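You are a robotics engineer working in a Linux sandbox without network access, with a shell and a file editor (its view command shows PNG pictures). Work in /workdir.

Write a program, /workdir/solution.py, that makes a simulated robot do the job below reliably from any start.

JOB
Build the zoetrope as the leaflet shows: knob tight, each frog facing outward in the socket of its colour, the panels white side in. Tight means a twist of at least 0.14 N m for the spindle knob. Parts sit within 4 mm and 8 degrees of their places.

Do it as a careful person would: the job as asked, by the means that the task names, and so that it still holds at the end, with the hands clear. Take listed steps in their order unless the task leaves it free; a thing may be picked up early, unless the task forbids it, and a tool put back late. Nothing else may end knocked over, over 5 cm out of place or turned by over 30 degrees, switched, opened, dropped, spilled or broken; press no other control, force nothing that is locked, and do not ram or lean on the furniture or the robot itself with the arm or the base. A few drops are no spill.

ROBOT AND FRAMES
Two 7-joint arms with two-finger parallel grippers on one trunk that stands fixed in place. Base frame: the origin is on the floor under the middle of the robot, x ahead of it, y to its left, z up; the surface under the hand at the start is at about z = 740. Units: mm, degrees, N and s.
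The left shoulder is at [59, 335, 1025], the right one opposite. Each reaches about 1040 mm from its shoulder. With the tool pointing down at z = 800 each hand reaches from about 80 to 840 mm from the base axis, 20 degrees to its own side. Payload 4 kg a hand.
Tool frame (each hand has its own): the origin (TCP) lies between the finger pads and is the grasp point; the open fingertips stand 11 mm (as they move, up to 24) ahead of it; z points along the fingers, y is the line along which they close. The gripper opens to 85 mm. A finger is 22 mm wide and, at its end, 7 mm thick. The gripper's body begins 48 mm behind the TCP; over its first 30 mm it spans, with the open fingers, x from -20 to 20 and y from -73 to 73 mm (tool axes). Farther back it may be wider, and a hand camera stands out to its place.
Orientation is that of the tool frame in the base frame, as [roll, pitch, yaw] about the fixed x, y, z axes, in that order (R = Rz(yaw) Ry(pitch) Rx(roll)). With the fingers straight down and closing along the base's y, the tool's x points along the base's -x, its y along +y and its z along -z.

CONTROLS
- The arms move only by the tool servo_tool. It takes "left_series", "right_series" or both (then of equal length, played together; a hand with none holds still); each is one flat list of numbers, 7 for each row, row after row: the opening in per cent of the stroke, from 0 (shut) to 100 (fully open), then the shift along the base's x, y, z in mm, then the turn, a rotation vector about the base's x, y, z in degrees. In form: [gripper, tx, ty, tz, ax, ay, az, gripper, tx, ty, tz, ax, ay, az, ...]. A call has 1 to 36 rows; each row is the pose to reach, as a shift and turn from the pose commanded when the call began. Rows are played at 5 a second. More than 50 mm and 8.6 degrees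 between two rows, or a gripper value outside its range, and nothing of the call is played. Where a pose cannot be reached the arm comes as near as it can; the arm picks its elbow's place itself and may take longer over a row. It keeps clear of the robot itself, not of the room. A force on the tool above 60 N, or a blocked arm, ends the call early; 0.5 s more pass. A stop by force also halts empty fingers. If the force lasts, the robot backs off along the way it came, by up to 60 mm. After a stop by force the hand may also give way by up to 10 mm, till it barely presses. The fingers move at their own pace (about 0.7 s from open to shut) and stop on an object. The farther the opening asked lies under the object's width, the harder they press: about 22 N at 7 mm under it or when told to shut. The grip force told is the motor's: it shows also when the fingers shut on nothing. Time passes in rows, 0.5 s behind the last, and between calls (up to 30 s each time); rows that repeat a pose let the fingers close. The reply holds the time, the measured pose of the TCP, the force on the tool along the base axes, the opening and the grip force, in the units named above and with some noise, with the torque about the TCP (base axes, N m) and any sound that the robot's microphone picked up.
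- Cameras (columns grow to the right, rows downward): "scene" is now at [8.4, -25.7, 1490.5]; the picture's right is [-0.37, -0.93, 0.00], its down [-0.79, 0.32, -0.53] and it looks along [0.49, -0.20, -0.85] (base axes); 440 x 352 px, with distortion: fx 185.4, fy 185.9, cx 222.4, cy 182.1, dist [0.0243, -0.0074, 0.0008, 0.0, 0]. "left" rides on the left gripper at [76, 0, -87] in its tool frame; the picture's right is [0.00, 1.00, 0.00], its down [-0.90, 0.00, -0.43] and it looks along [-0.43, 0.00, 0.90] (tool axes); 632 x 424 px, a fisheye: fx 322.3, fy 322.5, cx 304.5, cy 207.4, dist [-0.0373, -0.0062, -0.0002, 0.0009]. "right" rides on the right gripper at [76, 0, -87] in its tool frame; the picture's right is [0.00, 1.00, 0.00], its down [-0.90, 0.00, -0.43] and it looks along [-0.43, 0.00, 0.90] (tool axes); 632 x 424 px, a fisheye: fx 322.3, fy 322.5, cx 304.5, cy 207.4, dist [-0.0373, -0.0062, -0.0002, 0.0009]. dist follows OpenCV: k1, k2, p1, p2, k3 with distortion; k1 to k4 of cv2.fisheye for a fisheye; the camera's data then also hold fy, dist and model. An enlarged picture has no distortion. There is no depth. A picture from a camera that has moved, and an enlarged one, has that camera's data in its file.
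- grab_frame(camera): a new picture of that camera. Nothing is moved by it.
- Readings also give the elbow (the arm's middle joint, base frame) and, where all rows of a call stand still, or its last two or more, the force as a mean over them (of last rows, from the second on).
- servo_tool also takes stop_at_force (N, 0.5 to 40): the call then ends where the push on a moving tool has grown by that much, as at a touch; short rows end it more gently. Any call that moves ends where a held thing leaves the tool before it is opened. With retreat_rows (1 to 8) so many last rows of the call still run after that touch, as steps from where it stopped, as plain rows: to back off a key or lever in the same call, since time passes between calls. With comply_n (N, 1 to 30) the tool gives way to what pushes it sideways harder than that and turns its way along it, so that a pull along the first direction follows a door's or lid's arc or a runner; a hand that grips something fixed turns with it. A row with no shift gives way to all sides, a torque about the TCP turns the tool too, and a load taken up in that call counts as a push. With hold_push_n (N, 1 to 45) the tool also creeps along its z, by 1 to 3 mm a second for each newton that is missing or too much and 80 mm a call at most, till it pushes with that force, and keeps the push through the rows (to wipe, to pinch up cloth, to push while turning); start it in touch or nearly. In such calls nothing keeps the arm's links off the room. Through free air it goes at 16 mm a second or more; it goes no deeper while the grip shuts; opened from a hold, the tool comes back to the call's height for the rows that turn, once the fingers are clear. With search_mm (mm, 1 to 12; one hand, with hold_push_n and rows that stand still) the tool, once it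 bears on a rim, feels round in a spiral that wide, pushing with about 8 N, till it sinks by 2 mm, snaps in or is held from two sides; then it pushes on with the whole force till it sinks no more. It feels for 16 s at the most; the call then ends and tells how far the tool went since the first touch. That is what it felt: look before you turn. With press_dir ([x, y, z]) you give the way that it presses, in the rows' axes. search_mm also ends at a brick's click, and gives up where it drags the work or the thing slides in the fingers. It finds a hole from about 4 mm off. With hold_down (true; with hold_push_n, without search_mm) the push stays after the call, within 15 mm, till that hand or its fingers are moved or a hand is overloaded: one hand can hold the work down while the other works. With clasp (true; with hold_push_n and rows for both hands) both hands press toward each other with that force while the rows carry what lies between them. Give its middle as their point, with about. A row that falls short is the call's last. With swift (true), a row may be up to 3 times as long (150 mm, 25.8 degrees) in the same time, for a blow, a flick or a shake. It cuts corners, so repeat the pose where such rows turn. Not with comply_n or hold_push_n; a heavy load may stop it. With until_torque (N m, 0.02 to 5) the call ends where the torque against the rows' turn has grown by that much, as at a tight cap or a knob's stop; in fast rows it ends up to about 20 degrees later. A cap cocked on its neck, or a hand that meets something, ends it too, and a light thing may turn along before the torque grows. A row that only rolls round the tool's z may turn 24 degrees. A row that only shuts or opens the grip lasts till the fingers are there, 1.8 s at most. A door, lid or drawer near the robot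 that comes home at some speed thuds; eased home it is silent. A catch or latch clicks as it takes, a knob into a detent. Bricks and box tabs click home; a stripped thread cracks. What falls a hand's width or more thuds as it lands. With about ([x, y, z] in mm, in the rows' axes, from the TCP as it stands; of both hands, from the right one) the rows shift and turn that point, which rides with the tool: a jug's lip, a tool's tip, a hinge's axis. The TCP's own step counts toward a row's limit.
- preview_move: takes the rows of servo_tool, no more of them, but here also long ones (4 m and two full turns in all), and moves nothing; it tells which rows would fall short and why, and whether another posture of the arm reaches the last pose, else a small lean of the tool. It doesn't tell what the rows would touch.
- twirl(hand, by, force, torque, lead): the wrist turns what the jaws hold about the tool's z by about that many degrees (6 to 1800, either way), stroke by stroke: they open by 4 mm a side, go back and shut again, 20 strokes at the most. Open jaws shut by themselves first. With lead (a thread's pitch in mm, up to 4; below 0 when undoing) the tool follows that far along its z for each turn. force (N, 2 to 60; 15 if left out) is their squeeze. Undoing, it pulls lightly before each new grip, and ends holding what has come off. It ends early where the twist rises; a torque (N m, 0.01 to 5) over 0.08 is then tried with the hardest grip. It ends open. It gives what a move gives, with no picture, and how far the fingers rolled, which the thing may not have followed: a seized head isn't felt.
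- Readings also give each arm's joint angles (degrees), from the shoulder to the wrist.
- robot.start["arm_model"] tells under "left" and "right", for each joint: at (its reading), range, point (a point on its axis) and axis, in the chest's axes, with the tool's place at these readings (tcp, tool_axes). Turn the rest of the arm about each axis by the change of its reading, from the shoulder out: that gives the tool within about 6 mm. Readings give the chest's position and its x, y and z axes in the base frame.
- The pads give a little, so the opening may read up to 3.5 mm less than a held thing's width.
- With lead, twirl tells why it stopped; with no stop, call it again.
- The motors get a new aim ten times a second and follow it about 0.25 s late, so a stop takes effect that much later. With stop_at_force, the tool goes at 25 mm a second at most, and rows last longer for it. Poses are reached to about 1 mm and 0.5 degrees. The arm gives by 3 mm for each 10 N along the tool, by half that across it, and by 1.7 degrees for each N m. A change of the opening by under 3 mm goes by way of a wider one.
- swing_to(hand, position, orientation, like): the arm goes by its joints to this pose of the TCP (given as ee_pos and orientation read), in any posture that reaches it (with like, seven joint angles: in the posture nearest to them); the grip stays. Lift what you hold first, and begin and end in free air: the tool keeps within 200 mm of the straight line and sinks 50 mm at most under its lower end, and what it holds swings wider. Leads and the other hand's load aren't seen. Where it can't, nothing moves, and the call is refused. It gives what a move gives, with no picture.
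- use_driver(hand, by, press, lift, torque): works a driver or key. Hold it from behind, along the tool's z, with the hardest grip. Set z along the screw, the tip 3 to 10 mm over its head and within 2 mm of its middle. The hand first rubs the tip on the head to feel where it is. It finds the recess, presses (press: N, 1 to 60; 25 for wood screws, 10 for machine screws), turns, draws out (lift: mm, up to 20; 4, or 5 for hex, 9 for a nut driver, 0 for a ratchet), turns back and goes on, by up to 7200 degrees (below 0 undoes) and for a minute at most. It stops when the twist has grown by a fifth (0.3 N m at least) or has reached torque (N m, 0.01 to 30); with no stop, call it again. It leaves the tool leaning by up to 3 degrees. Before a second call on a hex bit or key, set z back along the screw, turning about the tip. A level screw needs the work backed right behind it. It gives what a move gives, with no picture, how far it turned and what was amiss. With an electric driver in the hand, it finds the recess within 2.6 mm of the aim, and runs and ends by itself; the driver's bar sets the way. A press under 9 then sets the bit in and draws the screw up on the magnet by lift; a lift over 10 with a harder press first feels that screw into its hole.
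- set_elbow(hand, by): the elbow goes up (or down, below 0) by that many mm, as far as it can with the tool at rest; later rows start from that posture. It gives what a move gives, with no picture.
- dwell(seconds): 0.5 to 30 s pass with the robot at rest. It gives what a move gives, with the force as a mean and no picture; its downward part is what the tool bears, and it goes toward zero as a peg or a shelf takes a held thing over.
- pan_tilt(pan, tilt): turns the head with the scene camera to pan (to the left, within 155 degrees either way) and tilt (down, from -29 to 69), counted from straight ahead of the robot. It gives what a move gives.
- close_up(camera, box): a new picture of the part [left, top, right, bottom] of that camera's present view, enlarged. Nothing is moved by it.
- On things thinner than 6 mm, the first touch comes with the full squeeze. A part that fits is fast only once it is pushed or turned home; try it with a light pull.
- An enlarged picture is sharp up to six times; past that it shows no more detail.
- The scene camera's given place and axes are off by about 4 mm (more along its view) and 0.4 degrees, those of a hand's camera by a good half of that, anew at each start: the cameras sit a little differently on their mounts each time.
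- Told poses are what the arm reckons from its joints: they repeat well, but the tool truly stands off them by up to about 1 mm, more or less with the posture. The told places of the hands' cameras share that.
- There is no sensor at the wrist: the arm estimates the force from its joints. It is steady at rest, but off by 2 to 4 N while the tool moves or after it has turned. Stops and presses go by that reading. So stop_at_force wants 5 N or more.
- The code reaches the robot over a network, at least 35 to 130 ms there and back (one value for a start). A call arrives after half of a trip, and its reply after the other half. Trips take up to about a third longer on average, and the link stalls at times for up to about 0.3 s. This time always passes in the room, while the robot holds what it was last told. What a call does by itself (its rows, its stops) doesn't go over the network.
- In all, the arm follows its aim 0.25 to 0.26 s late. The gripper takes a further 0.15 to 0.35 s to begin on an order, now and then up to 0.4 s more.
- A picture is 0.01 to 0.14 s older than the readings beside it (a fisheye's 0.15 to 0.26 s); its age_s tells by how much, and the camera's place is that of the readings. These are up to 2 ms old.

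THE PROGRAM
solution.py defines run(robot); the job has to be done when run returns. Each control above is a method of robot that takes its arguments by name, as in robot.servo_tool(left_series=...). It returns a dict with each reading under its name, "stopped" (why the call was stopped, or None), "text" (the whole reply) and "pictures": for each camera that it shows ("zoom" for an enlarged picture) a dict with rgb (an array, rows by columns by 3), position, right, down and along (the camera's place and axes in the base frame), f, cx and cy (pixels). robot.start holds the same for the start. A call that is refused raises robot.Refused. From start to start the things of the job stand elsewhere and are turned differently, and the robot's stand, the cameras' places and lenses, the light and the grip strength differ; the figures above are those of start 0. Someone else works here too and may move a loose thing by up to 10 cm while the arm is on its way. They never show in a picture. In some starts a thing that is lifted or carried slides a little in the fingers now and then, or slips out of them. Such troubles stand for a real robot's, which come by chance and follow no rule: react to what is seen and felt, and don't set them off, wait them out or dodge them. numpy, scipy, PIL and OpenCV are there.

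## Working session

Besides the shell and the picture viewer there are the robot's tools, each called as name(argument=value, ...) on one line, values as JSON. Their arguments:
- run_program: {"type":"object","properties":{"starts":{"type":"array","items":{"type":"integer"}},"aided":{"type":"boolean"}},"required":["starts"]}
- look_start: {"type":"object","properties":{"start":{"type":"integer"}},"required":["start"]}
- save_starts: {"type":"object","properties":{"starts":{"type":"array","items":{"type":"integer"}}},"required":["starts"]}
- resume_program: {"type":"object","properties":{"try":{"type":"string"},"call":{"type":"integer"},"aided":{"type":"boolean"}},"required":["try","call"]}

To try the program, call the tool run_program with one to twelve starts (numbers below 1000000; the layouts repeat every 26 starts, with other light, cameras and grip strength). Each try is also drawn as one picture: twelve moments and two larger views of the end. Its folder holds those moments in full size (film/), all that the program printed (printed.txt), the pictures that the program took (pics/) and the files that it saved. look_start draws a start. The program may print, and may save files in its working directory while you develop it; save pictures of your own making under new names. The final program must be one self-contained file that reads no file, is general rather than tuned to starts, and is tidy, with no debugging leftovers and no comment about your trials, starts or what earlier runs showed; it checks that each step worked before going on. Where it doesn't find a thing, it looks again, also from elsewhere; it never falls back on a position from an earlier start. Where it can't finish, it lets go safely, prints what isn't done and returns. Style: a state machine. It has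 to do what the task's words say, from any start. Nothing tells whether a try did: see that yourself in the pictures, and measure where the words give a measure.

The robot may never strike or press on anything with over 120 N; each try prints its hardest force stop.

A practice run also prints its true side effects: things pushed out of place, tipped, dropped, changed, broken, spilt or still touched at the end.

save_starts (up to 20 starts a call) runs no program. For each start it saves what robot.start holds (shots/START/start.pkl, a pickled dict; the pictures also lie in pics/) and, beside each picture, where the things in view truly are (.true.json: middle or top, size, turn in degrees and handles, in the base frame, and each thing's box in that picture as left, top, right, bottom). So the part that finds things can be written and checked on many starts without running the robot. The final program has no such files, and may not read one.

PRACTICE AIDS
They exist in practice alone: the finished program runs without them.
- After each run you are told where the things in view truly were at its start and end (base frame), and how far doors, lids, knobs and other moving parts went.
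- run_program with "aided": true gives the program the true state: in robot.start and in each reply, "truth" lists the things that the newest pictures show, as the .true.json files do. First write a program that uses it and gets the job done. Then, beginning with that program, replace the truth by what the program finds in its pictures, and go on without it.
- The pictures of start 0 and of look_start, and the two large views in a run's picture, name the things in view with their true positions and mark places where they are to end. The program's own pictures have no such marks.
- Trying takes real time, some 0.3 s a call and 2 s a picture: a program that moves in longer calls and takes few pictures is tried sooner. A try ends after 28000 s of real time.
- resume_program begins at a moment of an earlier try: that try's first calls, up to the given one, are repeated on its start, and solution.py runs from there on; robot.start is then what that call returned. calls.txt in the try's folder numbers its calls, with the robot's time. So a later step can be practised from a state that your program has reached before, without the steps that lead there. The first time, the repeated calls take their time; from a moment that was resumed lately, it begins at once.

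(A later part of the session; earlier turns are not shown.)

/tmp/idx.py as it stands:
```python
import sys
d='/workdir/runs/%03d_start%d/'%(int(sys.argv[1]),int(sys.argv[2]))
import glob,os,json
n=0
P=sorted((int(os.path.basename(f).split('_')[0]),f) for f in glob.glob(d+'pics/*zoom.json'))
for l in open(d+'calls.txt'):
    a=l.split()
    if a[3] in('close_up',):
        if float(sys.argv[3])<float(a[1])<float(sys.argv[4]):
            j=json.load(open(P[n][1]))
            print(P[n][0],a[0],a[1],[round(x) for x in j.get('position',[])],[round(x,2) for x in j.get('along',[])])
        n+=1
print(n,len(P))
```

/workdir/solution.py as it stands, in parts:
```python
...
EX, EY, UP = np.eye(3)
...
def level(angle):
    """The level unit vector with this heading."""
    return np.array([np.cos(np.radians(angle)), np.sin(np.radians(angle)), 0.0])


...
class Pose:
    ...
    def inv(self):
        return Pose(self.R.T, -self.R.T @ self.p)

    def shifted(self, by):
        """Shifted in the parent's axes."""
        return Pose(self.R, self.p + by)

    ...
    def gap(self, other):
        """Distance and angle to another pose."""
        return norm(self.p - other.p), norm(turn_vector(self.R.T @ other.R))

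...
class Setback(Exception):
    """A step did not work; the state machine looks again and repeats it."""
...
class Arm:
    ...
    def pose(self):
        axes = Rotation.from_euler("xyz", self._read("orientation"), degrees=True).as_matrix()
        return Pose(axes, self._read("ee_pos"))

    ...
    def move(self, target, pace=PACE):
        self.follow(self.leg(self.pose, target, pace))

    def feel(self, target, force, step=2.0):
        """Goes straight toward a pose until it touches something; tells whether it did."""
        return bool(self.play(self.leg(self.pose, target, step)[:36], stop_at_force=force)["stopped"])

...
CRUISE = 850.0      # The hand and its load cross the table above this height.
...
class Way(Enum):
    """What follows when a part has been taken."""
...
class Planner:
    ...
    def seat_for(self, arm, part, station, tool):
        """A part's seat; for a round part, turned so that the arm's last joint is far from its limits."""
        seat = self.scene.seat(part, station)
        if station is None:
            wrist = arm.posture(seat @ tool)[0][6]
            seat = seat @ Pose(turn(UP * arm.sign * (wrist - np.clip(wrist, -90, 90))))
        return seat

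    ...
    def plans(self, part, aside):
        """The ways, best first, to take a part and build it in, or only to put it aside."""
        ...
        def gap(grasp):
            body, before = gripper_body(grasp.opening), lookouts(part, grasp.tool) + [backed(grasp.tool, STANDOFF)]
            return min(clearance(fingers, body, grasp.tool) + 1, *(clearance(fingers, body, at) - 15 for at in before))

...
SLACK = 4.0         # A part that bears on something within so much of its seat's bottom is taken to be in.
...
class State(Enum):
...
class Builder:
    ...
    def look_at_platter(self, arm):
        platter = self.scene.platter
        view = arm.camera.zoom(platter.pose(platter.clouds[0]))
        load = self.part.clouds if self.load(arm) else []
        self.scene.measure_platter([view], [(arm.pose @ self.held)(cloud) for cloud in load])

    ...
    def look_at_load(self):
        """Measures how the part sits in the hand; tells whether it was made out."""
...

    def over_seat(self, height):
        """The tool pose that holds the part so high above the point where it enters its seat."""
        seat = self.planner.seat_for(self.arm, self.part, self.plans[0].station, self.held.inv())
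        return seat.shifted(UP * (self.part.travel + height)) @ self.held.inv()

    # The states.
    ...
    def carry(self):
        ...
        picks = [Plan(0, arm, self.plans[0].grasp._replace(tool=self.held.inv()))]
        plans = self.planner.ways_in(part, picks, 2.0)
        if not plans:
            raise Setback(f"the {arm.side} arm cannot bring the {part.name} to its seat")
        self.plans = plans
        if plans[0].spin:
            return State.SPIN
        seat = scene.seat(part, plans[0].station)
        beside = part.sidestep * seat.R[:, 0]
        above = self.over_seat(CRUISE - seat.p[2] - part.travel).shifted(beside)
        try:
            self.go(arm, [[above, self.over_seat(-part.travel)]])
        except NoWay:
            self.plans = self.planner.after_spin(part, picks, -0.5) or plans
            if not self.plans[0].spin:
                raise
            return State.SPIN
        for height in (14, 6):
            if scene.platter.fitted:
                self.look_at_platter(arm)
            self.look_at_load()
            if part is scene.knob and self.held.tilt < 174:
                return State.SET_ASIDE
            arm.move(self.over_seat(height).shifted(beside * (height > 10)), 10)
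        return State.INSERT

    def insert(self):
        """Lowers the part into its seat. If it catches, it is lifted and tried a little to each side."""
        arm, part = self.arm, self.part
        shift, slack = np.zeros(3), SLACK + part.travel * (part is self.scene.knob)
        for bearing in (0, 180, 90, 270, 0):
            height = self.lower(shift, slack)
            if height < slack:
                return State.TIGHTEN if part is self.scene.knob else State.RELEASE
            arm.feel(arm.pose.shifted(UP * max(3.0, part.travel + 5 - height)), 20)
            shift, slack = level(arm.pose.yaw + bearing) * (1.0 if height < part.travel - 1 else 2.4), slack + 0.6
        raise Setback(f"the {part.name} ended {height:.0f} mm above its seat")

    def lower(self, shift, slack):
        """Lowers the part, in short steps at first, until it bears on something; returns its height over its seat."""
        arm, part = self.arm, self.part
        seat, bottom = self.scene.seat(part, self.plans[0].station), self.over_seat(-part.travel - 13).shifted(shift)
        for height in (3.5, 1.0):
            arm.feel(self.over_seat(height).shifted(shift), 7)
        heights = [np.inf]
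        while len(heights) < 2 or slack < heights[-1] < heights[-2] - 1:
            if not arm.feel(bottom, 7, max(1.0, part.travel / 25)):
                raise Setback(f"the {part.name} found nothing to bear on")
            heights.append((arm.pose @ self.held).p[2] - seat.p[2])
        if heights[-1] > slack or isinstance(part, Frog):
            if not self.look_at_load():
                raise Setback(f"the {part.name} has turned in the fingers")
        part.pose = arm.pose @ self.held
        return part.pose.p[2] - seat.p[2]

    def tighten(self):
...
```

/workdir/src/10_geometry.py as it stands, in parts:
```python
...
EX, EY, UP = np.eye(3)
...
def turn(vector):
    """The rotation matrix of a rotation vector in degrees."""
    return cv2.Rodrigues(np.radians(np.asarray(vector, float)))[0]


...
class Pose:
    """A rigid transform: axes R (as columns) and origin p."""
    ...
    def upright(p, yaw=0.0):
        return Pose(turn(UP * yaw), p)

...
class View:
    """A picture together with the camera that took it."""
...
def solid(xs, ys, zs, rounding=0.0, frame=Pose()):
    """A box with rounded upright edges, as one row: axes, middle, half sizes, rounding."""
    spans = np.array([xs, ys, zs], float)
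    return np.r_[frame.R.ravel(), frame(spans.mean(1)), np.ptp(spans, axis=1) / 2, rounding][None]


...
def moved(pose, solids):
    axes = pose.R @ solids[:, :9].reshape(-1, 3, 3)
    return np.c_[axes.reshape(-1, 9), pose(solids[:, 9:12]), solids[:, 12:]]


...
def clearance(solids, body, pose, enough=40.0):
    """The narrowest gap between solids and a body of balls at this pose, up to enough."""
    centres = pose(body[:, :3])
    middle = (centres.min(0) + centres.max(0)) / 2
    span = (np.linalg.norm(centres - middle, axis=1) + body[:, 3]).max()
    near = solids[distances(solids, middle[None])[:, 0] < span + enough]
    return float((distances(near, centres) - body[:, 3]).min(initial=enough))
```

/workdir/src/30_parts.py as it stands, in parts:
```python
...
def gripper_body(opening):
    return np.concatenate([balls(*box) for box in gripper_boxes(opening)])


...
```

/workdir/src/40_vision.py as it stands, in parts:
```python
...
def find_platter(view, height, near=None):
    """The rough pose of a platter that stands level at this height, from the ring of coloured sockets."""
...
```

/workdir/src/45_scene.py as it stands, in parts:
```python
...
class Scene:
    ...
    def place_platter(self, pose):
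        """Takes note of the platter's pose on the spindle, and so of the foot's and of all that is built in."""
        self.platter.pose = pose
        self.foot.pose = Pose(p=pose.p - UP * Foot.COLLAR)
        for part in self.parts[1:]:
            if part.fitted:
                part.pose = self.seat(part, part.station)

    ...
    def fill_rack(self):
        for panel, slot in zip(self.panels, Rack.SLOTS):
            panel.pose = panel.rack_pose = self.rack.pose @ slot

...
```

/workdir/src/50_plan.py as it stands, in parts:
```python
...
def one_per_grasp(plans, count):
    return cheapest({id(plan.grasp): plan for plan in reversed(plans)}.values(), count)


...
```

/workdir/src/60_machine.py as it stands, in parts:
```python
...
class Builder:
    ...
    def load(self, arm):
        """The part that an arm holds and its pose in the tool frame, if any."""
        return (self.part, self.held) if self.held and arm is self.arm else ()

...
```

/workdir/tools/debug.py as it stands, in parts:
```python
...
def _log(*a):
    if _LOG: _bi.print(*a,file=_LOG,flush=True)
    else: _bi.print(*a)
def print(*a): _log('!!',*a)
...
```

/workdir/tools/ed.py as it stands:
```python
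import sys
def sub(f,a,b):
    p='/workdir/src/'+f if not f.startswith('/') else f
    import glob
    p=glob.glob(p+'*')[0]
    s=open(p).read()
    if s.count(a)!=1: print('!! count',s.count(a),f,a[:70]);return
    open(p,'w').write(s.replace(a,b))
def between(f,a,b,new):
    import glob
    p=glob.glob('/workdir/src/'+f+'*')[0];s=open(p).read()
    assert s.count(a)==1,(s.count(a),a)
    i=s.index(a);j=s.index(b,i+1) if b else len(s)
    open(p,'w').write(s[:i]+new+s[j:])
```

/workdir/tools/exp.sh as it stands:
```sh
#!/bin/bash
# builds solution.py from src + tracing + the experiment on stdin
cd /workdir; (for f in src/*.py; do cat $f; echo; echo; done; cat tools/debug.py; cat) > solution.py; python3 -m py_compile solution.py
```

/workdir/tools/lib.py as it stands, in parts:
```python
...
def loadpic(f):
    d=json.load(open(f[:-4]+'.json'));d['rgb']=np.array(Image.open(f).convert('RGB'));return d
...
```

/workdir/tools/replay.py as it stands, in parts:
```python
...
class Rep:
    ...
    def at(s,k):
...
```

View /workdir/pics/a.png

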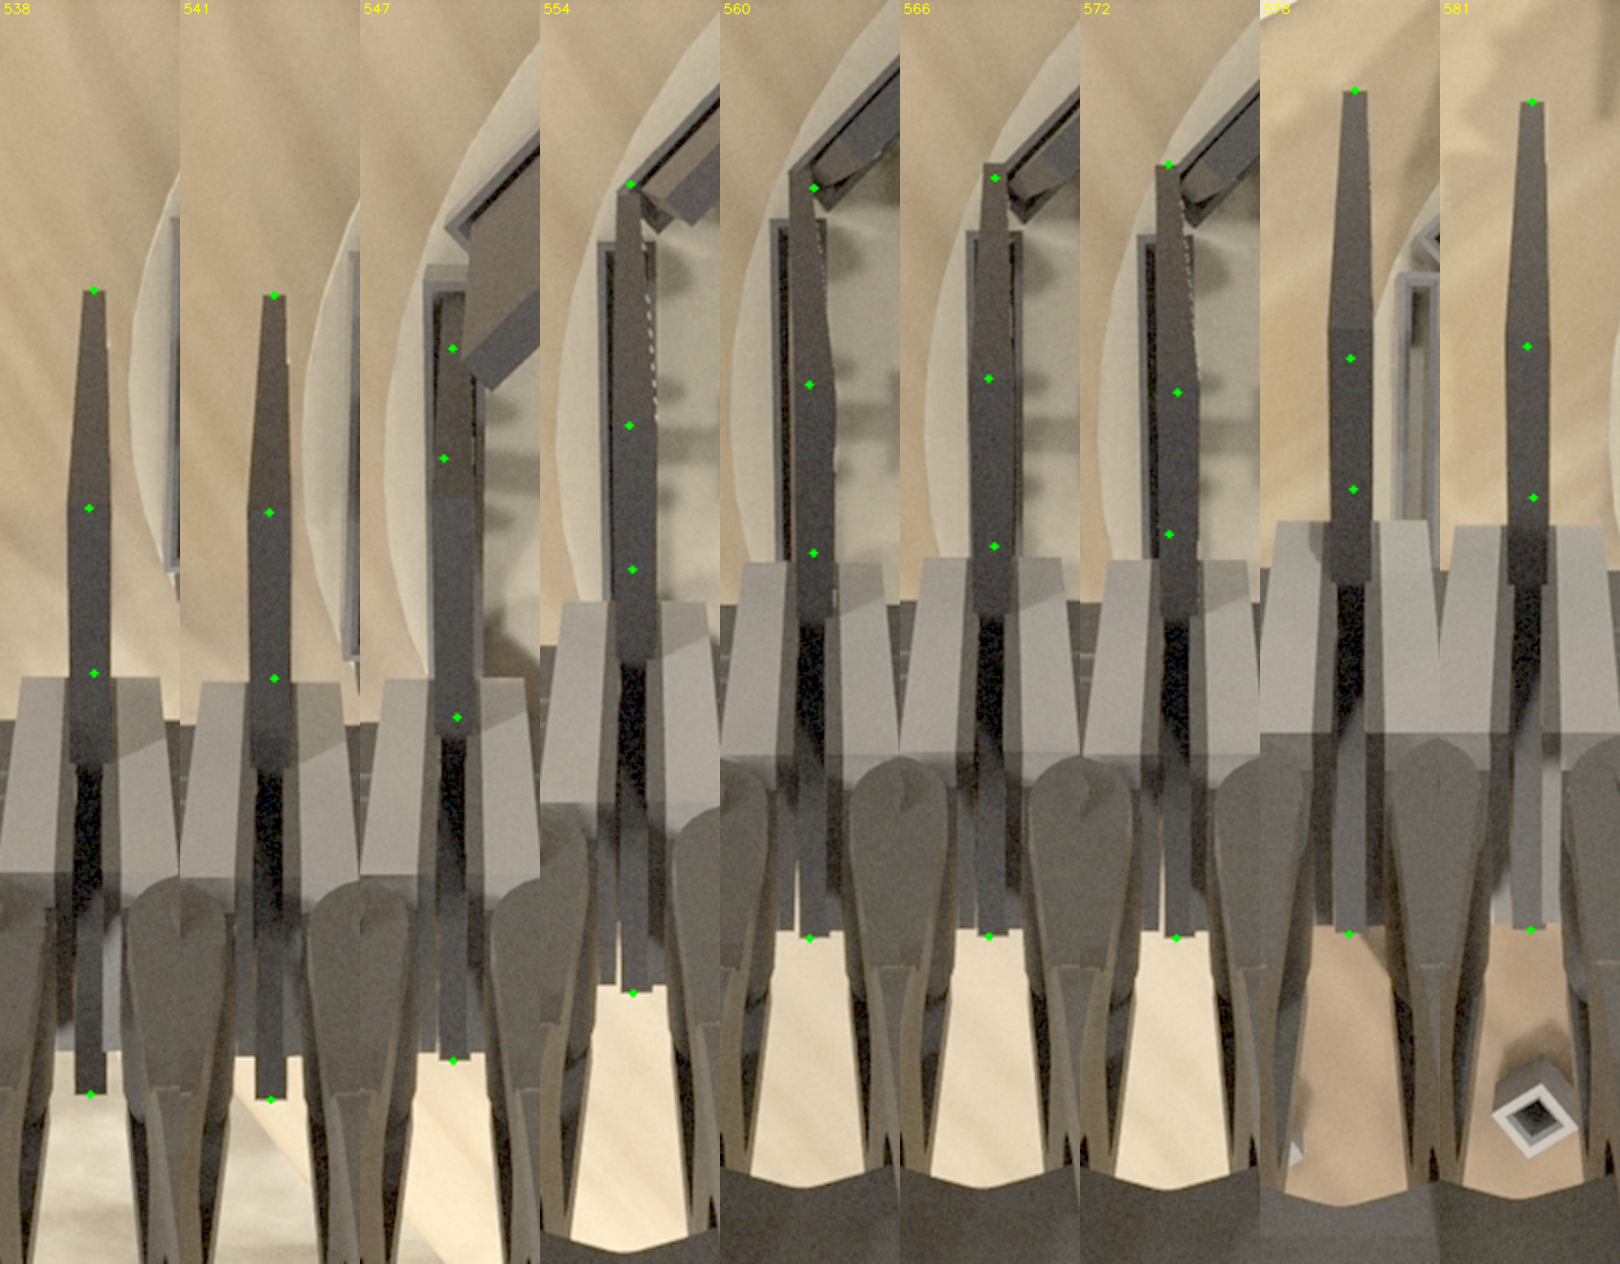

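```bash
cd /workdir/tools; tail -22 ../runs/037_start176/solution.py | cut -c1-250; cat > /tmp/e.py <<'E'
from ed import *
sub('60','''    def over_seat(self, height):
        """The tool pose that holds the part so high above the point where it enters its seat."""
        seat = self.planner.seat_for(self.arm, self.part, self.plans[0].station, self.held.inv())
        return seat.shifted(UP * (self.part.travel + height)) @ self.held.inv()
''','''    def over_seat(self, height, sidestep=0.0):
        """The tool pose that holds the part so high above, and so far beside, the point where it enters its seat."""
        seat = self.planner.seat_for(self.arm, self.part, self.plans[0].station, self.held.inv())
        return seat.shifted(UP * (self.part.travel + height) + sidestep * seat.R[:, 0]) @ self.held.inv()
''')
sub('60','''        beside = part.sidestep * seat.R[:, 0]
        above = self.over_seat(CRUISE - seat.p[2] - part.travel).shifted(beside)
''','''        above = self.over_seat(CRUISE - seat.p[2] - part.travel, part.sidestep)
''')
sub('60',"arm.move(self.over_seat(height).shifted(beside * (height > 10)), 10)","arm.move(self.over_seat(height, part.sidestep * (height > 10)), 10)")
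between('60',"    def insert(self):","    def lower(",'''    def insert(self):
        """Lowers the part into its seat. If it catches, it is lifted and tried a little to each side.

        A panel that does not go in that way is shown to the other hand next.
        """
        arm, part, is_panel = self.arm, self.part, isinstance(self.part, Panel)
        shift, slack = np.zeros(3), SLACK + part.travel * (part is self.scene.knob)
        for bearing in (0, 180, 90, 270, 0):
            height = self.lower(shift, slack)
            if (abs(height) if is_panel else height) < slack:
                return State.TIGHTEN if part is self.scene.knob else State.RELEASE
            arm.feel(arm.pose.shifted(UP * max(3.0, part.travel + 5 - height)), 20)
            shift, slack = level(arm.pose.yaw + bearing) * (1.0 if height < part.travel - 1 else 2.4), slack + 0.6
            if is_panel and self.has_slid():
                shift = np.zeros(3)
        if is_panel:
            self.plans = [self.plans[0]._replace(way=Way.HANDED)]
        raise Setback(f"the {part.name} ended {height:.0f} mm above its seat")

    def has_slid(self):
        """Measures a panel beside its slot, where its corners show; tells whether it has moved in the fingers."""
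        arm, before = self.arm, self.held
        arm.move(self.over_seat(14, self.part.sidestep), 10)
        self.look_at_platter(arm)
        self.look_at_load()
        arm.move(self.over_seat(6), 10)
        return before.gap(self.held)[0] > 2

''')
sub('60',"if heights[-1] > slack or isinstance(part, Frog):","if isinstance(part, Frog) or (heights[-1] > slack and not isinstance(part, Panel)):")
E
PYTHONPATH=$PYTHONPATH:. python3 /tmp/e.py; grep -n "def gap" -A5 ../src/10*.py
```

```text
def run(robot):
    global _LOG
    _LOG=open('trace.txt','w');tr=_Trace(robot);b=_Builder(tr);sc=b.scene;L,Rr=b.arms
    for a in b.arms: a.follow(a.way_home());b.park(a)
    sc.leaflet.pose=Pose.upright((583,-64,740),0)
    sc.rack.pose=Pose.upright((384,299,740),0.8);sc.fill_rack()
    sc.foot.pose=Pose.upright((428,-110,740),0);sc.board.pose=Pose.upright((375,-506,740),0)
    sc.platter.pose=Pose.upright((428,-110,772),-170);sc.platter.fitted=True
    f=sc.frogs[0];f.pose=Pose.upright((211,312,740),-105)
    def pv(arm,rows,onward,tag):
        some=[rows[int(k)] for k in np.linspace(0,len(rows)-1,min(len(rows),24))]+onward
        t=robot.preview_move(**arm._series(some,arm.pose))['text'];_log(tag,len(some),t[:700])
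        return some
    for p in one_per_grasp(b.planner.plans(f,False),8)[:5]:
        t=f.pose@p.grasp.tool;rows=b.planner.route(p.arm,backed(t,50))
        s=pv(p.arm,rows,[t],'%s %.0f %.0f'%(p.arm.side,t.yaw,t.tilt))
    _log(np.array([x.p for x in s]).round().tolist())
    for g in f.grasps():
        if g.opening==49 and g.cost<25:
            t=f.pose@g.tool
            if t.tilt>160 and abs(wrap(t.yaw))<90:
                pv(L,L.leg(L.pose,backed(t,50)),[t],'left %.0f %.0f z%.0f room %.1f'%(t.yaw,t.tilt,t.p[2],L.room(t)))
75:    def gap(self, other):
76-        """Distance and angle to another pose."""
77-        return norm(self.p - other.p), norm(turn_vector(self.R.T @ other.R))
78-
79-    @property
80-    def yaw(self):
```

```bash
cd /workdir/tools; cat > /tmp/e.py <<'E'
from ed import *
sub('60',"if is_panel and self.has_slid():","if is_panel and self.has_slid(max(0.0, height) + 8):")
between('60',"    def has_slid(self):","    def lower(",'''    def has_slid(self, height):
        """Measures a panel so high up beside its slot, where its corners show; tells whether it has slid."""
        arm, before = self.arm, self.held
        arm.feel(self.over_seat(height), 20)
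        arm.move(self.over_seat(height, self.part.sidestep), 10)
        self.look_at_platter(arm)
        self.look_at_load()
        arm.move(self.over_seat(height), 10)
        return before.gap(self.held)[0] > 2

''')
E
PYTHONPATH=$PYTHONPATH:. python3 /tmp/e.py
./exp.sh <<'E'
_INJ=[(0,0,-7,0),(0,0,0,5),(0,0,6,0),(0,0,-11,-3),'fail']
class _B2(_Builder):
    inj=0
    def choose(b):
        sc=b.scene
        sc.stages=[[sc.platter],[sc.frogs[0]],sc.panels[3:]]
        if sc.frogs[0].setbacks>5: sc.stages.pop(1)
        b.inspected=True;b.shaken=False
        return super().choose()
    def insert(b):
        if isinstance(b.part,Panel) and not getattr(b.part,'done',0) and b.inj<len(_INJ):
            j=_INJ[b.inj];b.inj+=1;b.part.done=1;_log('INJECT',j)
            if j=='fail':
                b.plans=[b.plans[0]._replace(way=Way.HANDED)];raise Setback('injected')
            h=Pose(p=b.held(b.part.handle));b.held=h.shifted(np.array(j[:3]))@Pose(turn(EY*j[3]))@h.inv()@b.held
            b.arm.move(b.over_seat(16),10)
        return super().insert()
    def lower(b,*a):
        h=super().lower(*a);_log('    height %.1f'%h);return h
_Builder=_B2
E
```

```text
(no output)
```

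resume_program(try="036_start176", call=1)

```text
start 176: the program ran to its end; ended at 541 s after 326 calls; force stops 0; side effects: none; picture: runs/038_start176/film.png
truly, at the start (base frame, mm): zoetrope foot middle [428.0, -110.0, 781.0], turned -113.0 degrees; zoetrope platter middle [375.0, -506.0, 771.0], turned -162.0 degrees; hopping frog middle [211.0, 313.0, 761.0], turned -15.0 degrees; drum panel middle [251.0, 297.0, 801.0], turned -89.0 degrees; hopping frog middle [221.0, -62.0, 767.0], turned -74.0 degrees; drum panel middle [289.0, 298.0, 801.0], turned -89.0 degrees; hopping frog middle [386.0, 94.0, 784.0], turned -128.0 degrees; drum panel middle [327.0, 298.0, 801.0], turned -89.0 degrees; hopping frog middle [258.0, 3.0, 777.0], turned 146.0 degrees; drum panel middle [365.0, 299.0, 801.0], turned -89.0 degrees; hopping frog middle [601.0, 299.0, 779.0], turned 27.0 degrees; drum panel middle [403.0, 299.0, 801.0], turned -89.0 degrees; hopping frog middle [436.0, 176.0, 787.0], turned -14.0 degrees; drum panel middle [441.0, 300.0, 801.0], turned -89.0 degrees; hopping frog middle [249.0, 177.0, 781.0], turned 71.0 degrees; drum panel middle [479.0, 300.0, 801.0], turned -89.0 degrees
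truly, at the end (base frame, mm): zoetrope foot middle [428.0, -110.0, 781.0], turned -113.0 degrees; zoetrope platter middle [428.0, -111.0, 792.0], turned -79.0 degrees; hopping frog middle [364.0, -124.0, 799.0], turned -79.0 degrees; drum panel middle [251.0, 297.0, 801.0], turned -89.0 degrees; hopping frog middle [221.0, -62.0, 767.0], turned -74.0 degrees; drum panel middle [289.0, 298.0, 801.0], turned -89.0 degrees; hopping frog middle [386.0, 94.0, 784.0], turned -128.0 degrees; drum panel middle [327.0, 298.0, 801.0], turned -89.0 degrees; hopping frog middle [258.0, 3.0, 777.0], turned 146.0 degrees; drum panel middle [324.0, -132.0, 828.0], turned -79.0 degrees; hopping frog middle [601.0, 299.0, 779.0], turned 27.0 degrees; drum panel middle [532.0, -90.0, 828.0], turned 101.0 degrees; hopping frog middle [436.0, 176.0, 787.0], turned -14.0 degrees; drum panel middle [487.0, -22.0, 828.0], turned 146.0 degrees; hopping frog middle [249.0, 177.0, 781.0], turned 71.0 degrees; drum panel middle [408.0, -7.0, 828.0], turned -169.0 degrees
7 fitted inse:p4
```

```bash
cd /workdir; grep -E '^==|INJECT|height|!!|refit' runs/038_start176/trace.txt | sed -n '/LOCATE red/,$p' | cut -c1-130 | grep -v -E 'CHOOSE' | head -150
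```

```text
== 10 LOCATE red frog right t126.7 w138 [208.4 312.0 740.0] y-104.1 t0.0 m0.93 
== 11 PLAN red frog right t137.2 w151 [212.4 311.7 740.0] y-104.8 t0.0 m0.97 
== 12 PICK red frog right t137.2 w151 [212.4 311.7 740.0] y-104.8 t0.0 m0.97 c14.0 st0 spin0.0
    refit m0.69 d[-2.   0.4 -0. ] r[ 0.  -0.  -0.4] tip [-2.   0.4 -0. ]
    refit m0.68 d[-1.7  0.4 -0.6] r[ 0.  -1.5 -0.1] tip [-2.4  0.3 -0.6]
== 13 CARRY red frog right t160.8 w171 [210.4 311.9 740.0] y-104.4 t0.0 m0.97 
    refit m0.95 d[ 0.  -0.  -0.2] r[-0.  0.  0.] tip [ 0.  -0.  -0.2]
    refit m1.01 d[-0.6  1.1  0.9] r[-0.6 -0.4  0.2] tip [-0.8  1.3  0.9]
    refit m0.92 d[ 0.3 -0.3  0.1] r[-0.  0. -0.] tip [ 0.3 -0.3  0.1]
    refit m1.04 d[-0.2 -0.1 -0.1] r[-0.2  0.1 -0. ] tip [-0.2 -0.  -0.1]
== 14 INSERT red frog right t171.5 w188 [361.6 -119.0 802.3] y-172.2 t0.1 m0.97 c0.0 st0 spin0.0
    refit m1.04 d[0.1 0.  0.1] r[ 0.  -0.2 -0.1] tip [0.  0.  0.1]
    height -0.0
== 15 RELEASE red frog right t177.1 w196 [362.2 -118.6 777.2] y-172.2 t0.3 m0.97 
    refit m0.87 d[0.  0.2 0.1] r[-0.   0.   0.1] tip [0.  0.2 0.1]
    refit m0.95 d[ 0.2 -0.  -0.1] r[-0.5  0.5 -0.4] tip [ 0.5  0.2 -0.1]
== 17 LOCATE panel 5 left t181.0 w202 [403.4 299.6 751.0] y0.6 t0.0 m0.00 
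    refit m0.87 d[-0.8 -0.2 -1.3] r[-0.1 -0.1 -0. ] tip [-0.7 -0.4 -1.3]
== 18 PLAN panel 5 left t197.3 w217 [402.7 299.3 751.1] y0.5 t0.1 m0.87 
== 19 PICK panel 5 left t197.3 w217 [402.7 299.3 751.1] y0.5 t0.1 m0.87 c0.5 st5 spin0.0
    refit m0.96 d[-0.6  0.1  0. ] r[ 0.   0.2 -0.1] tip [-0.2  0.1  0. ]
== 20 CARRY panel 5 left t213.5 w230 [402.8 299.1 751.0] y0.7 t0.2 m0.87 
    refit m0.87 d[ 1.1  1.5 -1.6] r[ 0.  -0.  -0.3] tip [ 1.1  1.5 -1.6]
    refit m0.61 d[ 0.2 -0.3  0.6] r[0.3 0.3 0.4] tip [ 0.6 -0.8  0.6]
    refit m0.96 d[-0.9 -0.2  1. ] r[0.  0.  0.1] tip [-0.9 -0.2  1. ]
    refit m0.74 d[ 0.2 -0.2  0.2] r[-0.  -0.5  0.3] tip [-0.7 -0.1  0.2]
== 21 INSERT panel 5 left t228.0 w252 [553.3 -91.9 805.7] y-172.8 t0.6 m0.87 c0.0 st4 spin0.0
INJECT (0, 0, -7, 0)
    height 5.6
    refit m0.96 d[ 0.4 -0.1  0.3] r[ 0.  -0.   0.4] tip [ 0.4 -0.1  0.3]
    refit m0.54 d[-0.1 -0.2  6.6] r[0.1 0.2 0.1] tip [ 0.3 -0.3  6.6]
    refit m0.58 d[-1.6  2.7  1.5] r[ 3.5 -4.7 -5.2] tip [-9.5 -2.5  1. ]
    height -1.4
== 22 RELEASE panel 5 left t255.0 w278 [532.9 -94.4 775.7] y-172.1 t0.1 m0.87 
    refit m0.93 d[-1.6 -2.  -0. ] r[0.  0.  0.5] tip [-1.6 -2.  -0. ]
    refit m0.86 d[ 0.2  0.4 -0.5] r[0.1 0.5 0.1] tip [ 1.   0.3 -0.5]
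== 24 LOCATE panel 6 left t260.2 w284 [441.4 300.0 751.0] y0.6 t0.0 m0.00 
    refit m0.88 d[-0.5 -0.3 -0. ] r[-0.2  1.   0. ] tip [-2.  -0.7 -0. ]
== 25 PLAN panel 6 left t266.5 w295 [439.4 299.4 751.2] y0.6 t1.0 m0.88 
== 26 PICK panel 6 left t266.5 w295 [439.4 299.4 751.2] y0.6 t1.0 m0.88 c0.6 st5 spin0.0
    refit m0.96 d[-0.2 -0.1  0. ] r[ 0.  -0.   0.1] tip [-0.2 -0.2 -0. ]
== 27 CARRY panel 6 left t289.4 w307 [439.2 299.2 751.2] y0.5 t1.0 m0.88 
    refit m0.95 d[0.4 1.3 0.1] r[-0.   0.   0.1] tip [0.4 1.3 0.1]
    refit m0.86 d[-0.  -0.6  6. ] r[0.3 0.3 0.3] tip [ 0.4 -1.   6. ]
    refit m0.94 d[-0.3 -0.3 -0.2] r[ 0.   0.  -0.1] tip [-0.3 -0.3 -0.2]
    refit m0.96 d[ 0.  -0.1  0.2] r[-0.1  0.   0.4] tip [ 0.1 -0.   0.2]
== 28 INSERT panel 6 left t299.6 w319 [501.4 -8.7 806.9] y-126.7 t0.1 m0.88 c0.0 st5 spin0.0
INJECT (0, 0, 0, 5)
    height 11.2
    refit m0.93 d[ 0.3  0.1 -0.2] r[ 0.  -0.   1.1] tip [ 0.3  0.1 -0.2]
    refit m0.88 d[0.1 0.2 0.4] r[-0.  -5.2  0.1] tip [-8.2  0.3  0.1]
    height -1.5
== 29 RELEASE panel 6 left t325.0 w341 [487.6 -22.9 775.2] y-125.4 t0.3 m0.88 
    refit m0.95 d[-0.5 -0.2  0.4] r[-0.   0.   0.3] tip [-0.5 -0.2  0.4]
    refit m0.88 d[-2.7 -0.1 -1.2] r[-0.3  1.5 -0. ] tip [-0.3  0.4 -1.2]
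== 31 LOCATE panel 7 left t330.2 w347 [479.4 300.4 751.0] y0.6 t0.0 m0.00 
    refit m0.91 d[-1.1 -0.2 -0.5] r[-0.2  0.8  0.1] tip [-2.4 -0.6 -0.5]
== 32 PLAN panel 7 left t335.8 w355 [477.0 299.8 751.2] y0.6 t0.8 m0.91 
== 33 PICK panel 7 left t335.8 w355 [477.0 299.8 751.2] y0.6 t0.8 m0.91 c0.6 st6 spin0.0
    refit m0.97 d[-0.1  0.4  0.1] r[0.  0.3 0.1] tip [0.4 0.4 0.1]
== 34 CARRY panel 7 left t352.5 w364 [477.4 300.2 751.1] y0.6 t0.8 m0.91 
    refit m0.96 d[ 0.5 -0.5  0.3] r[-0.  -0.   0.1] tip [ 0.5 -0.5  0.3]
    refit m0.66 d[-0.3 -0.3  0.9] r[ 0.2 -0.   0.1] tip [-0.3 -0.6  0.9]
    refit m0.94 d[-0.4  0.7 -0.7] r[-0.  -0.  -0.1] tip [-0.4  0.7 -0.7]
    refit m0.92 d[ 0.1 -0.  -0.3] r[-0.   0.   0.5] tip [ 0.1  0.1 -0.3]
== 35 INSERT panel 7 left t361.1 w375 [404.2 13.1 807.4] y-80.5 t0.3 m0.91 c0.0 st6 spin0.0
INJECT (0, 0, 6, 0)
    height -6.7
    refit m0.93 d[ 0.3 -0.4  0.3] r[-0.  -0.   0.5] tip [ 0.3 -0.4  0.3]
    refit m0.86 d[-0.1 -0.2 -5.4] r[ 0.  -0.   0.2] tip [-0.2 -0.2 -5.4]
    height -1.5
== 36 RELEASE panel 7 left t386.1 w398 [406.6 -5.8 775.5] y-79.7 t0.3 m0.91 
    refit m0.91 d[0.3 0.1 0. ] r[ 0.  -0.   0.4] tip [0.3 0.1 0. ]
    refit m0.93 d[0.2 0.2 0. ] r[-0.1 -0.4  0. ] tip [-0.4  0.3  0. ]
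== 38 LOCATE panel 8 left t391.1 w405 [517.4 300.8 751.0] y0.6 t0.0 m0.00 
    refit m0.96 d[-0.8 -0.2 -0.6] r[0.  0.1 0.1] tip [-0.9 -0.1 -0.6]
== 39 PLAN panel 8 left t396.7 w413 [516.5 300.7 751.0] y0.7 t0.1 m0.96 
== 40 PICK panel 8 left t396.7 w413 [516.5 300.7 751.0] y0.7 t0.1 m0.96 c0.5 st7 spin0.0
    refit m0.96 d[-0.1 -0.1  0.1] r[0.2 0.3 0.1] tip [ 0.4 -0.3  0.1]
== 41 CARRY panel 8 left t413.9 w421 [516.1 301.0 751.0] y0.6 t0.4 m0.96 
    refit m0.92 d[ 0.1 -0.6  1. ] r[-0. -0. -0.] tip [ 0.1 -0.6  1. ]
    refit m0.68 d[-0.  -0.4 -5.9] r[ 0.5 -2.9  0.2] tip [-4.7 -1.1 -6.1]
    refit m0.95 d[ 0.1  0.1 -0.4] r[-0. -0.  0.] tip [ 0.1  0.1 -0.4]
    refit m0.74 d[0.  0.1 6.6] r[-0.3  2.5  0.5] tip [4.  0.6 6.5]
== 42 INSERT panel 8 left t423.6 w434 [326.0 -37.9 801.3] y-34.7 t2.9 m0.96 c0.0 st7 spin0.0
INJECT (0, 0, -11, -3)
    height 22.9
    refit m0.96 d[-0.1 -0.2 -0.2] r[ 0.  -0.   0.2] tip [-0.1 -0.2 -0.2]
    refit m0.69 d[-0.2 -0.4 11.5] r[ 0.  4. -0.] tip [ 6.1 -0.5 11.3]
    height -1.5
== 43 RELEASE panel 8 left t448.5 w459 [338.4 -52.6 775.9] y-33.9 t0.2 m0.96 
    refit m0.91 d[0.4 0.2 0.1] r[-0.  -0.   0.1] tip [0.4 0.2 0.1]
    refit m0.78 d[-0.   0.2  0.2] r[ 0.2 -0.1  0.2] tip [-0.1 -0.2  0.1]
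== 45 LOCATE panel 4 left t453.7 w466 [365.4 299.3 751.0] y0.6 t0.0 m0.00 
    refit m0.85 d[-0.7 -0.7 -1. ] r[ 0.1  0.4 -0.1] tip [-1.4 -0.6 -1. ]
== 46 PLAN panel 4 left t459.1 w473 [364.0 298.6 751.1] y0.5 t0.4 m0.85 
== 47 PICK panel 4 left t459.1 w473 [364.0 298.6 751.1] y0.5 t0.4 m0.85 c0.5 st0 spin0.0
    refit m0.95 d[-0.3 -0.4  0. ] r[ 0.2  0.2 -0.1] tip [-0.  -0.7  0. ]
== 48 CARRY panel 4 left t476.9 w482 [364.6 298.7 751.0] y0.6 t0.2 m0.85 
    refit m0.93 d[ 0.3  0.9 -0.4] r[ 0.  0. -0.] tip [ 0.3  0.9 -0.4]
    refit m0.78 d[-0.2 -0.5  1.1] r[ 0.  -0.5 -0.1] tip [-1.  -0.5  1.1]
    refit m0.94 d[0.1 0.  0.2] r[ 0.  0. -0.] tip [0.1 0.  0.2]
    refit m0.87 d[-0.2  0.1 -0.6] r[-0.   0.3  0. ] tip [ 0.3  0.1 -0.6]
== 49 INSERT panel 4 left t488.2 w495 [303.5 -135.4 807.0] y11.1 t0.5 m0.85 c0.0 st0 spin0.0
INJECT fail
!! insert: injected
== 50 RECOVER panel 4 left t488.2 w495 [303.5 -135.4 807.0] y11.1 t0.5 m0.85 
== 51 OFFER panel 4 left t490.2 w496 [303.5 -135.4 807.0] y11.1 t0.5 m0.85 
    refit m0.69 d[ 1.7 -1.6  2.4] r[ 0.  -0.1  0.2] tip [ 1.7 -1.6  2.4]
== 52 CARRY panel 4 left t502.9 w512 [401.7 2.4 980.2] y-0.0 t90.5 m0.85 
    refit m0.91 d[0.  0.2 0. ] r[0. 0. 0.] tip [0.  0.2 0. ]
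    refit m0.67 d[-0.1  1.   2.5] r[ 0.  -0.8  0.4] tip [-1.4  1.   2.5]
    refit m0.93 d[-0.2 -0.3 -0.1] r[ 0.   0.  -0.1] tip [-0.2 -0.3 -0.1]
    refit m0.82 d[0.  0.4 0.4] r[-0.   0.2 -0. ] tip [0.3 0.5 0.4]
== 53 INSERT panel 4 left t523.0 w531 [304.5 -134.1 807.4] y11.5 t0.2 m0.85 c0.0 st0 spin0.0
    height -1.3
== 54 RELEASE panel 4 left t529.9 w536 [323.5 -131.6 776.0] y11.0 t0.4 m0.85 
    refit m0.89 d[-0.2  0.3 -0.5] r[ 0.   0.  -0.2] tip [-0.2  0.3 -0.5]
    refit m0.92 d[0.  0.  0.4] r[-0.2 -0.1 -0.1] tip [-0.1  0.3  0.4]
== 56 FINISH  left t534.9 w543  
!! Not done: knob, orange frog, yellow frog, green frog, teal frog, blue frog, purple frog, pink frog, panel 1, panel 2, panel 3.
```

```bash
cd /workdir; sed -n '/== 12 PICK/,/== 13/p' runs/038_start176/trace.txt | cut -c1-260; cat runs/037_start176/trace.txt | grep -v '^  #' | cut -c1-420 | head -20; cd tools; cat > /tmp/j.py <<'E'
from replay import *
import lib,io
lib._LOG=io.StringIO()
R=Rep(35,150);b,st=R.at(1);sc=b.scene
for p in sc.parts[2:]: p.fitted=False;p.pose=None
sc.leaflet.pose=Pose.upright((583,-64,740),0)
sc.rack.pose=Pose.upright((384,299,740),0.8);sc.fill_rack()
sc.place_platter(Pose.upright((428,-110,772),-170))
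f=sc.frogs[0];f.fitted=False;f.pose=Pose.upright((211,312,740),-15-90)
for k in range(10):
    t=time.time();P=b.planner.plans(f,False)
    if not P: print('none');break
    P=[p for p in P if not p.spin] or P
    own=one_per_grasp([p for p in P if p.arm is P[0].arm],8)
    print('%.1fs'%(time.time()-t),P[0].arm.side,P[0].way,P[0].spin,[(round(p.cost),round((f.pose@p.grasp.tool).yaw),round((f.pose@p.grasp.tool).tilt)) for p in own])
    f.barred+=tuple(own)
E
PYTHONPATH=$PYTHONPATH:. python3 /tmp/j.py
```

```text
== 12 PICK red frog right t137.2 w151 [212.4 311.7 740.0] y-104.8 t0.0 m0.97 c14.0 st0 spin0.0
  #78 preview right hand would fall short: row 3, 4, 5, 8 (row 3: the arm would meet the other arm; short by 7.0 mm and 1.0 degrees; no clear posture reaches the last pose from here; it does with the tool turned by
  #79 preview right hand would fall short: row 3, 4, 5, 8 (row 3: the arm would meet the other arm; short by 7.0 mm and 1.0 degrees; no clear posture reaches the last pose from here; it does with the tool turned by
  #80 preview right hand would fall short: row 3, 4, 5, 8 (row 3: the arm would meet the other arm; short by 7.0 mm and 1.0 degrees; no clear posture reaches the last pose from here; it does with the tool turned by
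  #81 preview right hand would fall short: row 3, 4, 5, 6, 7, 8 (row 3: the arm would meet the other arm; short by 16.0 mm and 3.0 degrees; no clear posture reaches the last pose from here; it does with the tool tu
  #82 preview right hand would fall short: row 3, 4, 5, 8 (row 3: the arm would meet the other arm; short by 7.0 mm and 1.0 degrees; no clear posture reaches the last pose from here; it does with the tool turned by
  #83 preview right hand would fall short: row 3, 4, 5, 6, 7, 8 (row 3: the arm would meet the other arm; short by 16.0 mm and 3.0 degrees; no clear posture reaches the last pose from here; it does with the tool tu
  #84 preview right hand would fall short: row 3, 4, 5, 6, 7, 8 (row 3: the arm would meet the other arm; short by 14.0 mm and 3.0 degrees; no clear posture reaches the last pose from here; it does with the tool tu
  #86 t147.0 servo r [214.1,311.4,893.0] [179.9,-0.1,-10.8] F[0.3,-0.2,-0.3] T-0.1 w41.5 q[60,67,-64,42,56,91,-108]  
  #87 t148.8 servo r [212.8,310.9,829.8] [-179.9,-0.1,-14.7] F[-2.2,-0.8,-1.8] T-0.19 w41.5 q[58,71,-62,48,58,83,-115]  
  #88 t150.5 servo r [212.7,310.9,829.8] [-179.9,-0.1,-14.7] F[-1.3,-1.0,-1.8] T-0.23 w49.6 q[58,71,-62,48,58,83,-115]  
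  #89 pic right
    refit m0.69 d[-2.   0.4 -0. ] r[ 0.  -0.  -0.4] tip [-2.   0.4 -0. ]
    refit m0.68 d[-1.7  0.4 -0.6] r[ 0.  -1.5 -0.1] tip [-2.4  0.3 -0.6]
  #90 t154.0 servo r [209.4,311.1,815.0] [-180.0,-0.1,-14.2] F[-0.5,-1.3,-0.1] T0.0 w49.6 q[58,71,-62,49,58,82,-115]  
  #91 t156.2 servo r [210.6,311.0,784.8] [-180.0,-0.1,-14.2] F[0.5,1.5,1.7] T-0.13 w49.6 q[58,74,-62,50,60,79,-116] {'stop_at_force': 8} 
  #92 t157.3 servo r [210.7,311.3,779.7] [-180.0,0.4,-14.7] F[-1.4,-2.1,-1.7] T0.15 w49.6 q[58,74,-62,50,59,79,-116] {'stop_at_force': 8} 
  #93 t159.2 servo r [210.7,311.3,779.6] [-180.0,0.4,-14.7] F[-1.2,-1.6,-1.9] T0.12 w32.9 q[58,74,-62,50,59,79,-116]  
  #94 t160.8 servo r [210.3,310.8,799.9] [-180.0,0.4,-14.7] F[0.6,-0.2,-1.6] T-0.16 w32.9 q[58,73,-62,50,58,80,-116] {'stop_at_force': 20} 
== 13 CARRY red frog right t160.8 w171 [210.4 311.9 740.0] y-104.4 t0.0 m0.97 
right 165 180 25 right hand would fall short: row 22, 23, 24, 25 (row 22: the arm would meet the other arm; short by 9.0 mm and 2.0 degrees; no clear posture reaches the last pose from here; it does with the tool turned by [4.0, 14.0, 0.0] degrees about the base axes)
right 165 180 25 right hand would fall short: row 22, 23, 24, 25 (row 22: the arm would meet the other arm; short by 9.0 mm and 2.0 degrees; no clear posture reaches the last pose from here; it does with the tool turned by [4.0, 14.0, 0.0] degrees about the base axes)
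right 165 180 25 right hand would fall short: row 21, 22, 23, 25 (row 21: the arm would meet the other arm; short by 9.0 mm and 2.0 degrees; no clear posture reaches the last pose from here; it does with the tool turned by [4.0, 14.0, 0.0] degrees about the base axes)
right 165 165 25 right hand would fall short: row 21, 22, 23, 24, 25 (row 21: the arm would meet the other arm; short by 41.0 mm and 10.0 degrees; no clear posture reaches the last pose from here; it does with the tool turned by [8.0, 29.0, 0.0] degrees about the base axes)
right 165 180 25 right hand would fall short: row 21, 22, 23, 25 (row 21: the arm would meet the other arm; short by 9.0 mm and 2.0 degrees; no clear posture reaches the last pose from here; it does with the tool turned by [4.0, 14.0, 0.0] degrees about the base axes)
[[268.0, -534.0, 1105.0], [267.0, -517.0, 1100.0], [265.0, -481.0, 1090.0], [263.0, -462.0, 1084.0], [260.0, -419.0, 1072.0], [257.0, -370.0, 1058.0], [255.0, -343.0, 1050.0], [251.0, -284.0, 1033.0], [249.0, -253.0, 1024.0], [245.0, -188.0, 1005.0], [240.0, -120.0, 985.0], [238.0, -85.0, 975.0], [233.0, -18.0, 956.0], [231.0, 14.0, 947.0], [227.0, 75.0, 929.0], [223.0, 131.0, 913.0], [221.0, 156.0, 906.0], [218.0, 2
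left -15 180 z769 room -18.9 12 left hand would fall short: row 9, 10, 11, 12 (row 9: joint 4 at its end (1 is at the shoulder); short by 33.0 mm and 5.0 degrees; no clear posture reaches the last pose from here; it does with the tool turned by [4.0, 15.0, 0.0] degrees about the base axes)
left -15 180 z776 room -18.3 12 left hand would fall short: row 9, 10, 11, 12 (row 9: joint 4 at its end (1 is at the shoulder); short by 29.0 mm and 5.0 degrees; no clear posture reaches the last pose from here; it does with the tool turned by [4.0, 15.0, 0.0] degrees about the base axes)
left -15 180 z780 room -18.0 12 left hand would fall short: row 9, 10, 11, 12 (row 9: joint 4 at its end (1 is at the shoulder); short by 26.0 mm and 4.0 degrees; no clear posture reaches the last pose from here; it does with the tool turned by [4.0, 15.0, 0.0] degrees about the base axes)
left -15 165 z769 room -4.4 12 every row is in reach
left -15 165 z775 room -3.8 12 every row is in reach
left -15 165 z779 room -3.4 12 every row is in reach
left -15 165 z769 room -38.0 12 left hand would fall short: row 7, 8, 9, 10, 11, 12 (row 7: joint 4 at its end (1 is at the shoulder); short by 9.0 mm and 1.0 degrees; no clear posture reaches the last pose from here; it does with the tool turned by [8.0, 29.0, 0.0] degrees about the base axes)
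left -15 165 z775 room -38.0 12 left hand would fall short: row 7, 8, 9, 10, 11, 12 (row 7: joint 4 at its end (1 is at the shoulder); short by 6.0 mm and 1.0 degrees; no clear posture reaches the last pose from here; it does with the tool turned by [8.0, 29.0, 0.0] degrees about the base axes)
left -15 165 z779 room -38.0 12 left hand would fall short: row 8, 9, 10, 11, 12 (row 8: joint 4 at its end (1 is at the shoulder); short by 41.0 mm and 7.0 degrees; no clear posture reaches the last pose from here; it does with the tool turned by [8.0, 29.0, 0.0] degrees about the base axes)
0.1s right Way.DIRECT 0.0 [(21, 165, 180), (22, 165, 180), (23, 165, 165), (24, 165, 165), (26, 165, 150), (27, 165, 150), (27, -15, 180), (28, -15, 165)]
0.1s right Way.DIRECT 0.0 [(35, -15, 150), (35, -15, 150), (36, -15, 150), (37, -15, 150)]
1.3s right Way.ASIDE 0.0 [(50, 180, 165), (50, 0, 165), (51, 165, 168), (51, 180, 150), (51, 0, 150), (51, -165, 165), (51, 15, 165), (52, -165, 180)]
1.6s right Way.ASIDE 0.0 [(52, 180, 180), (52, 30, 165), (52, -150, 165), (52, -30, 148), (52, 150, 148), (52, 150, 165), (52, -30, 165), (52, 30, 150)]
1.9s right Way.ASIDE 0.0 [(52, -150, 150), (52, -165, 150), (52, 15, 150), (52, -15, 161), (52, 165, 161), (52, 150, 180), (53, 165, 161), (53, -15, 161)]
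none
```

```bash
cd /workdir/tools; python3 /tmp/idx.py 36 168 1100 3000 | awk '$1>=850 && $1<=880'; cat > /tmp/k.py <<'E'
from lib import *
d='/workdir/runs/036_start168/pics/'
S=pickle.load(open(sorted(glob.glob('/workdir/shots/*/start.pkl'))[0],'rb'))
t0=Pose(Rotation.from_euler('xyz',S['left_orientation'],degrees=True).as_matrix(),S['left_ee_pos']);mount=t0.inv()@View(S['pictures']['left']).told
v=View(loadpic(d+'485_zoom.png'))
f=find_platter(v,772);print(f.pose.p,f.merit)
drum=np.concatenate([moved(Pose(p=f.pose.p)@Pose.upright((0,0,0),a)@Pose(p=(106,0,6)),solid((-2,2),(-8,8),(0,100))) for a in range(0,360,8)])
for g in sorted(glob.glob(d+'8[5-7]?_zoom.png')):
    t=View(loadpic(g)).told@mount.inv()
    print(g[-12:],t.p,'tilt %.0f'%t.tilt,[round(clearance(drum,gripper_body(w),t),1) for w in(85,40,13)])
E
PYTHONPATH=$PYTHONPATH:. python3 /tmp/k.py
```

```text
851 800 1492.8 [695, -4, 984] [-0.38, 0.2, -0.9]
858 806 1518.4 [557, -114, 1083] [-0.31, 0.31, -0.9]
860 808 1520.0 [615, -54, 1084] [-0.31, 0.31, -0.9]
864 812 1532.6 [644, 8, 977] [-0.18, 0.04, -0.98]
866 814 1534.4 [665, 88, 977] [-0.18, 0.05, -0.98]
871 819 1553.0 [596, -44, 1082] [-0.42, 0.11, -0.9]
873 821 1554.6 [575, -126, 1084] [-0.42, 0.11, -0.9]
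877 825 1568.9 [575, -103, 1053] [-0.42, 0.11, -0.9]
879 827 1570.5 [552, -183, 1052] [-0.42, 0.11, -0.9]
880 828 1570.8 [552, -183, 1052] [-0.42, 0.11, -0.9]
[584.77 -85.17 772.  ] 0.9022539
851_zoom.png [627.15  31.21 897.09] tilt 180 [22.8, -1.5, 1.3]
858_zoom.png [502.78 -60.18 996.59] tilt 180 [40.0, 40.0, 40.0]
860_zoom.png [560.62  -1.18 997.16] tilt 180 [40.0, 40.0, 40.0]
864_zoom.png [595.1   19.97 873.17] tilt 165 [36.7, 15.8, 2.7]
866_zoom.png [615.59 101.33 873.2 ] tilt 165 [25.0, 35.4, 40.0]
871_zoom.png [522.47 -24.99 995.54] tilt 180 [40.0, 40.0, 40.0]
873_zoom.png [ 501.88 -106.81  996.93] tilt 180 [40.0, 40.0, 40.0]
877_zoom.png [501.27 -83.25 966.23] tilt 180 [40.0, 40.0, 40.0]
879_zoom.png [ 478.3  -163.95  965.6 ] tilt 180 [40.0, 40.0, 40.0]
```

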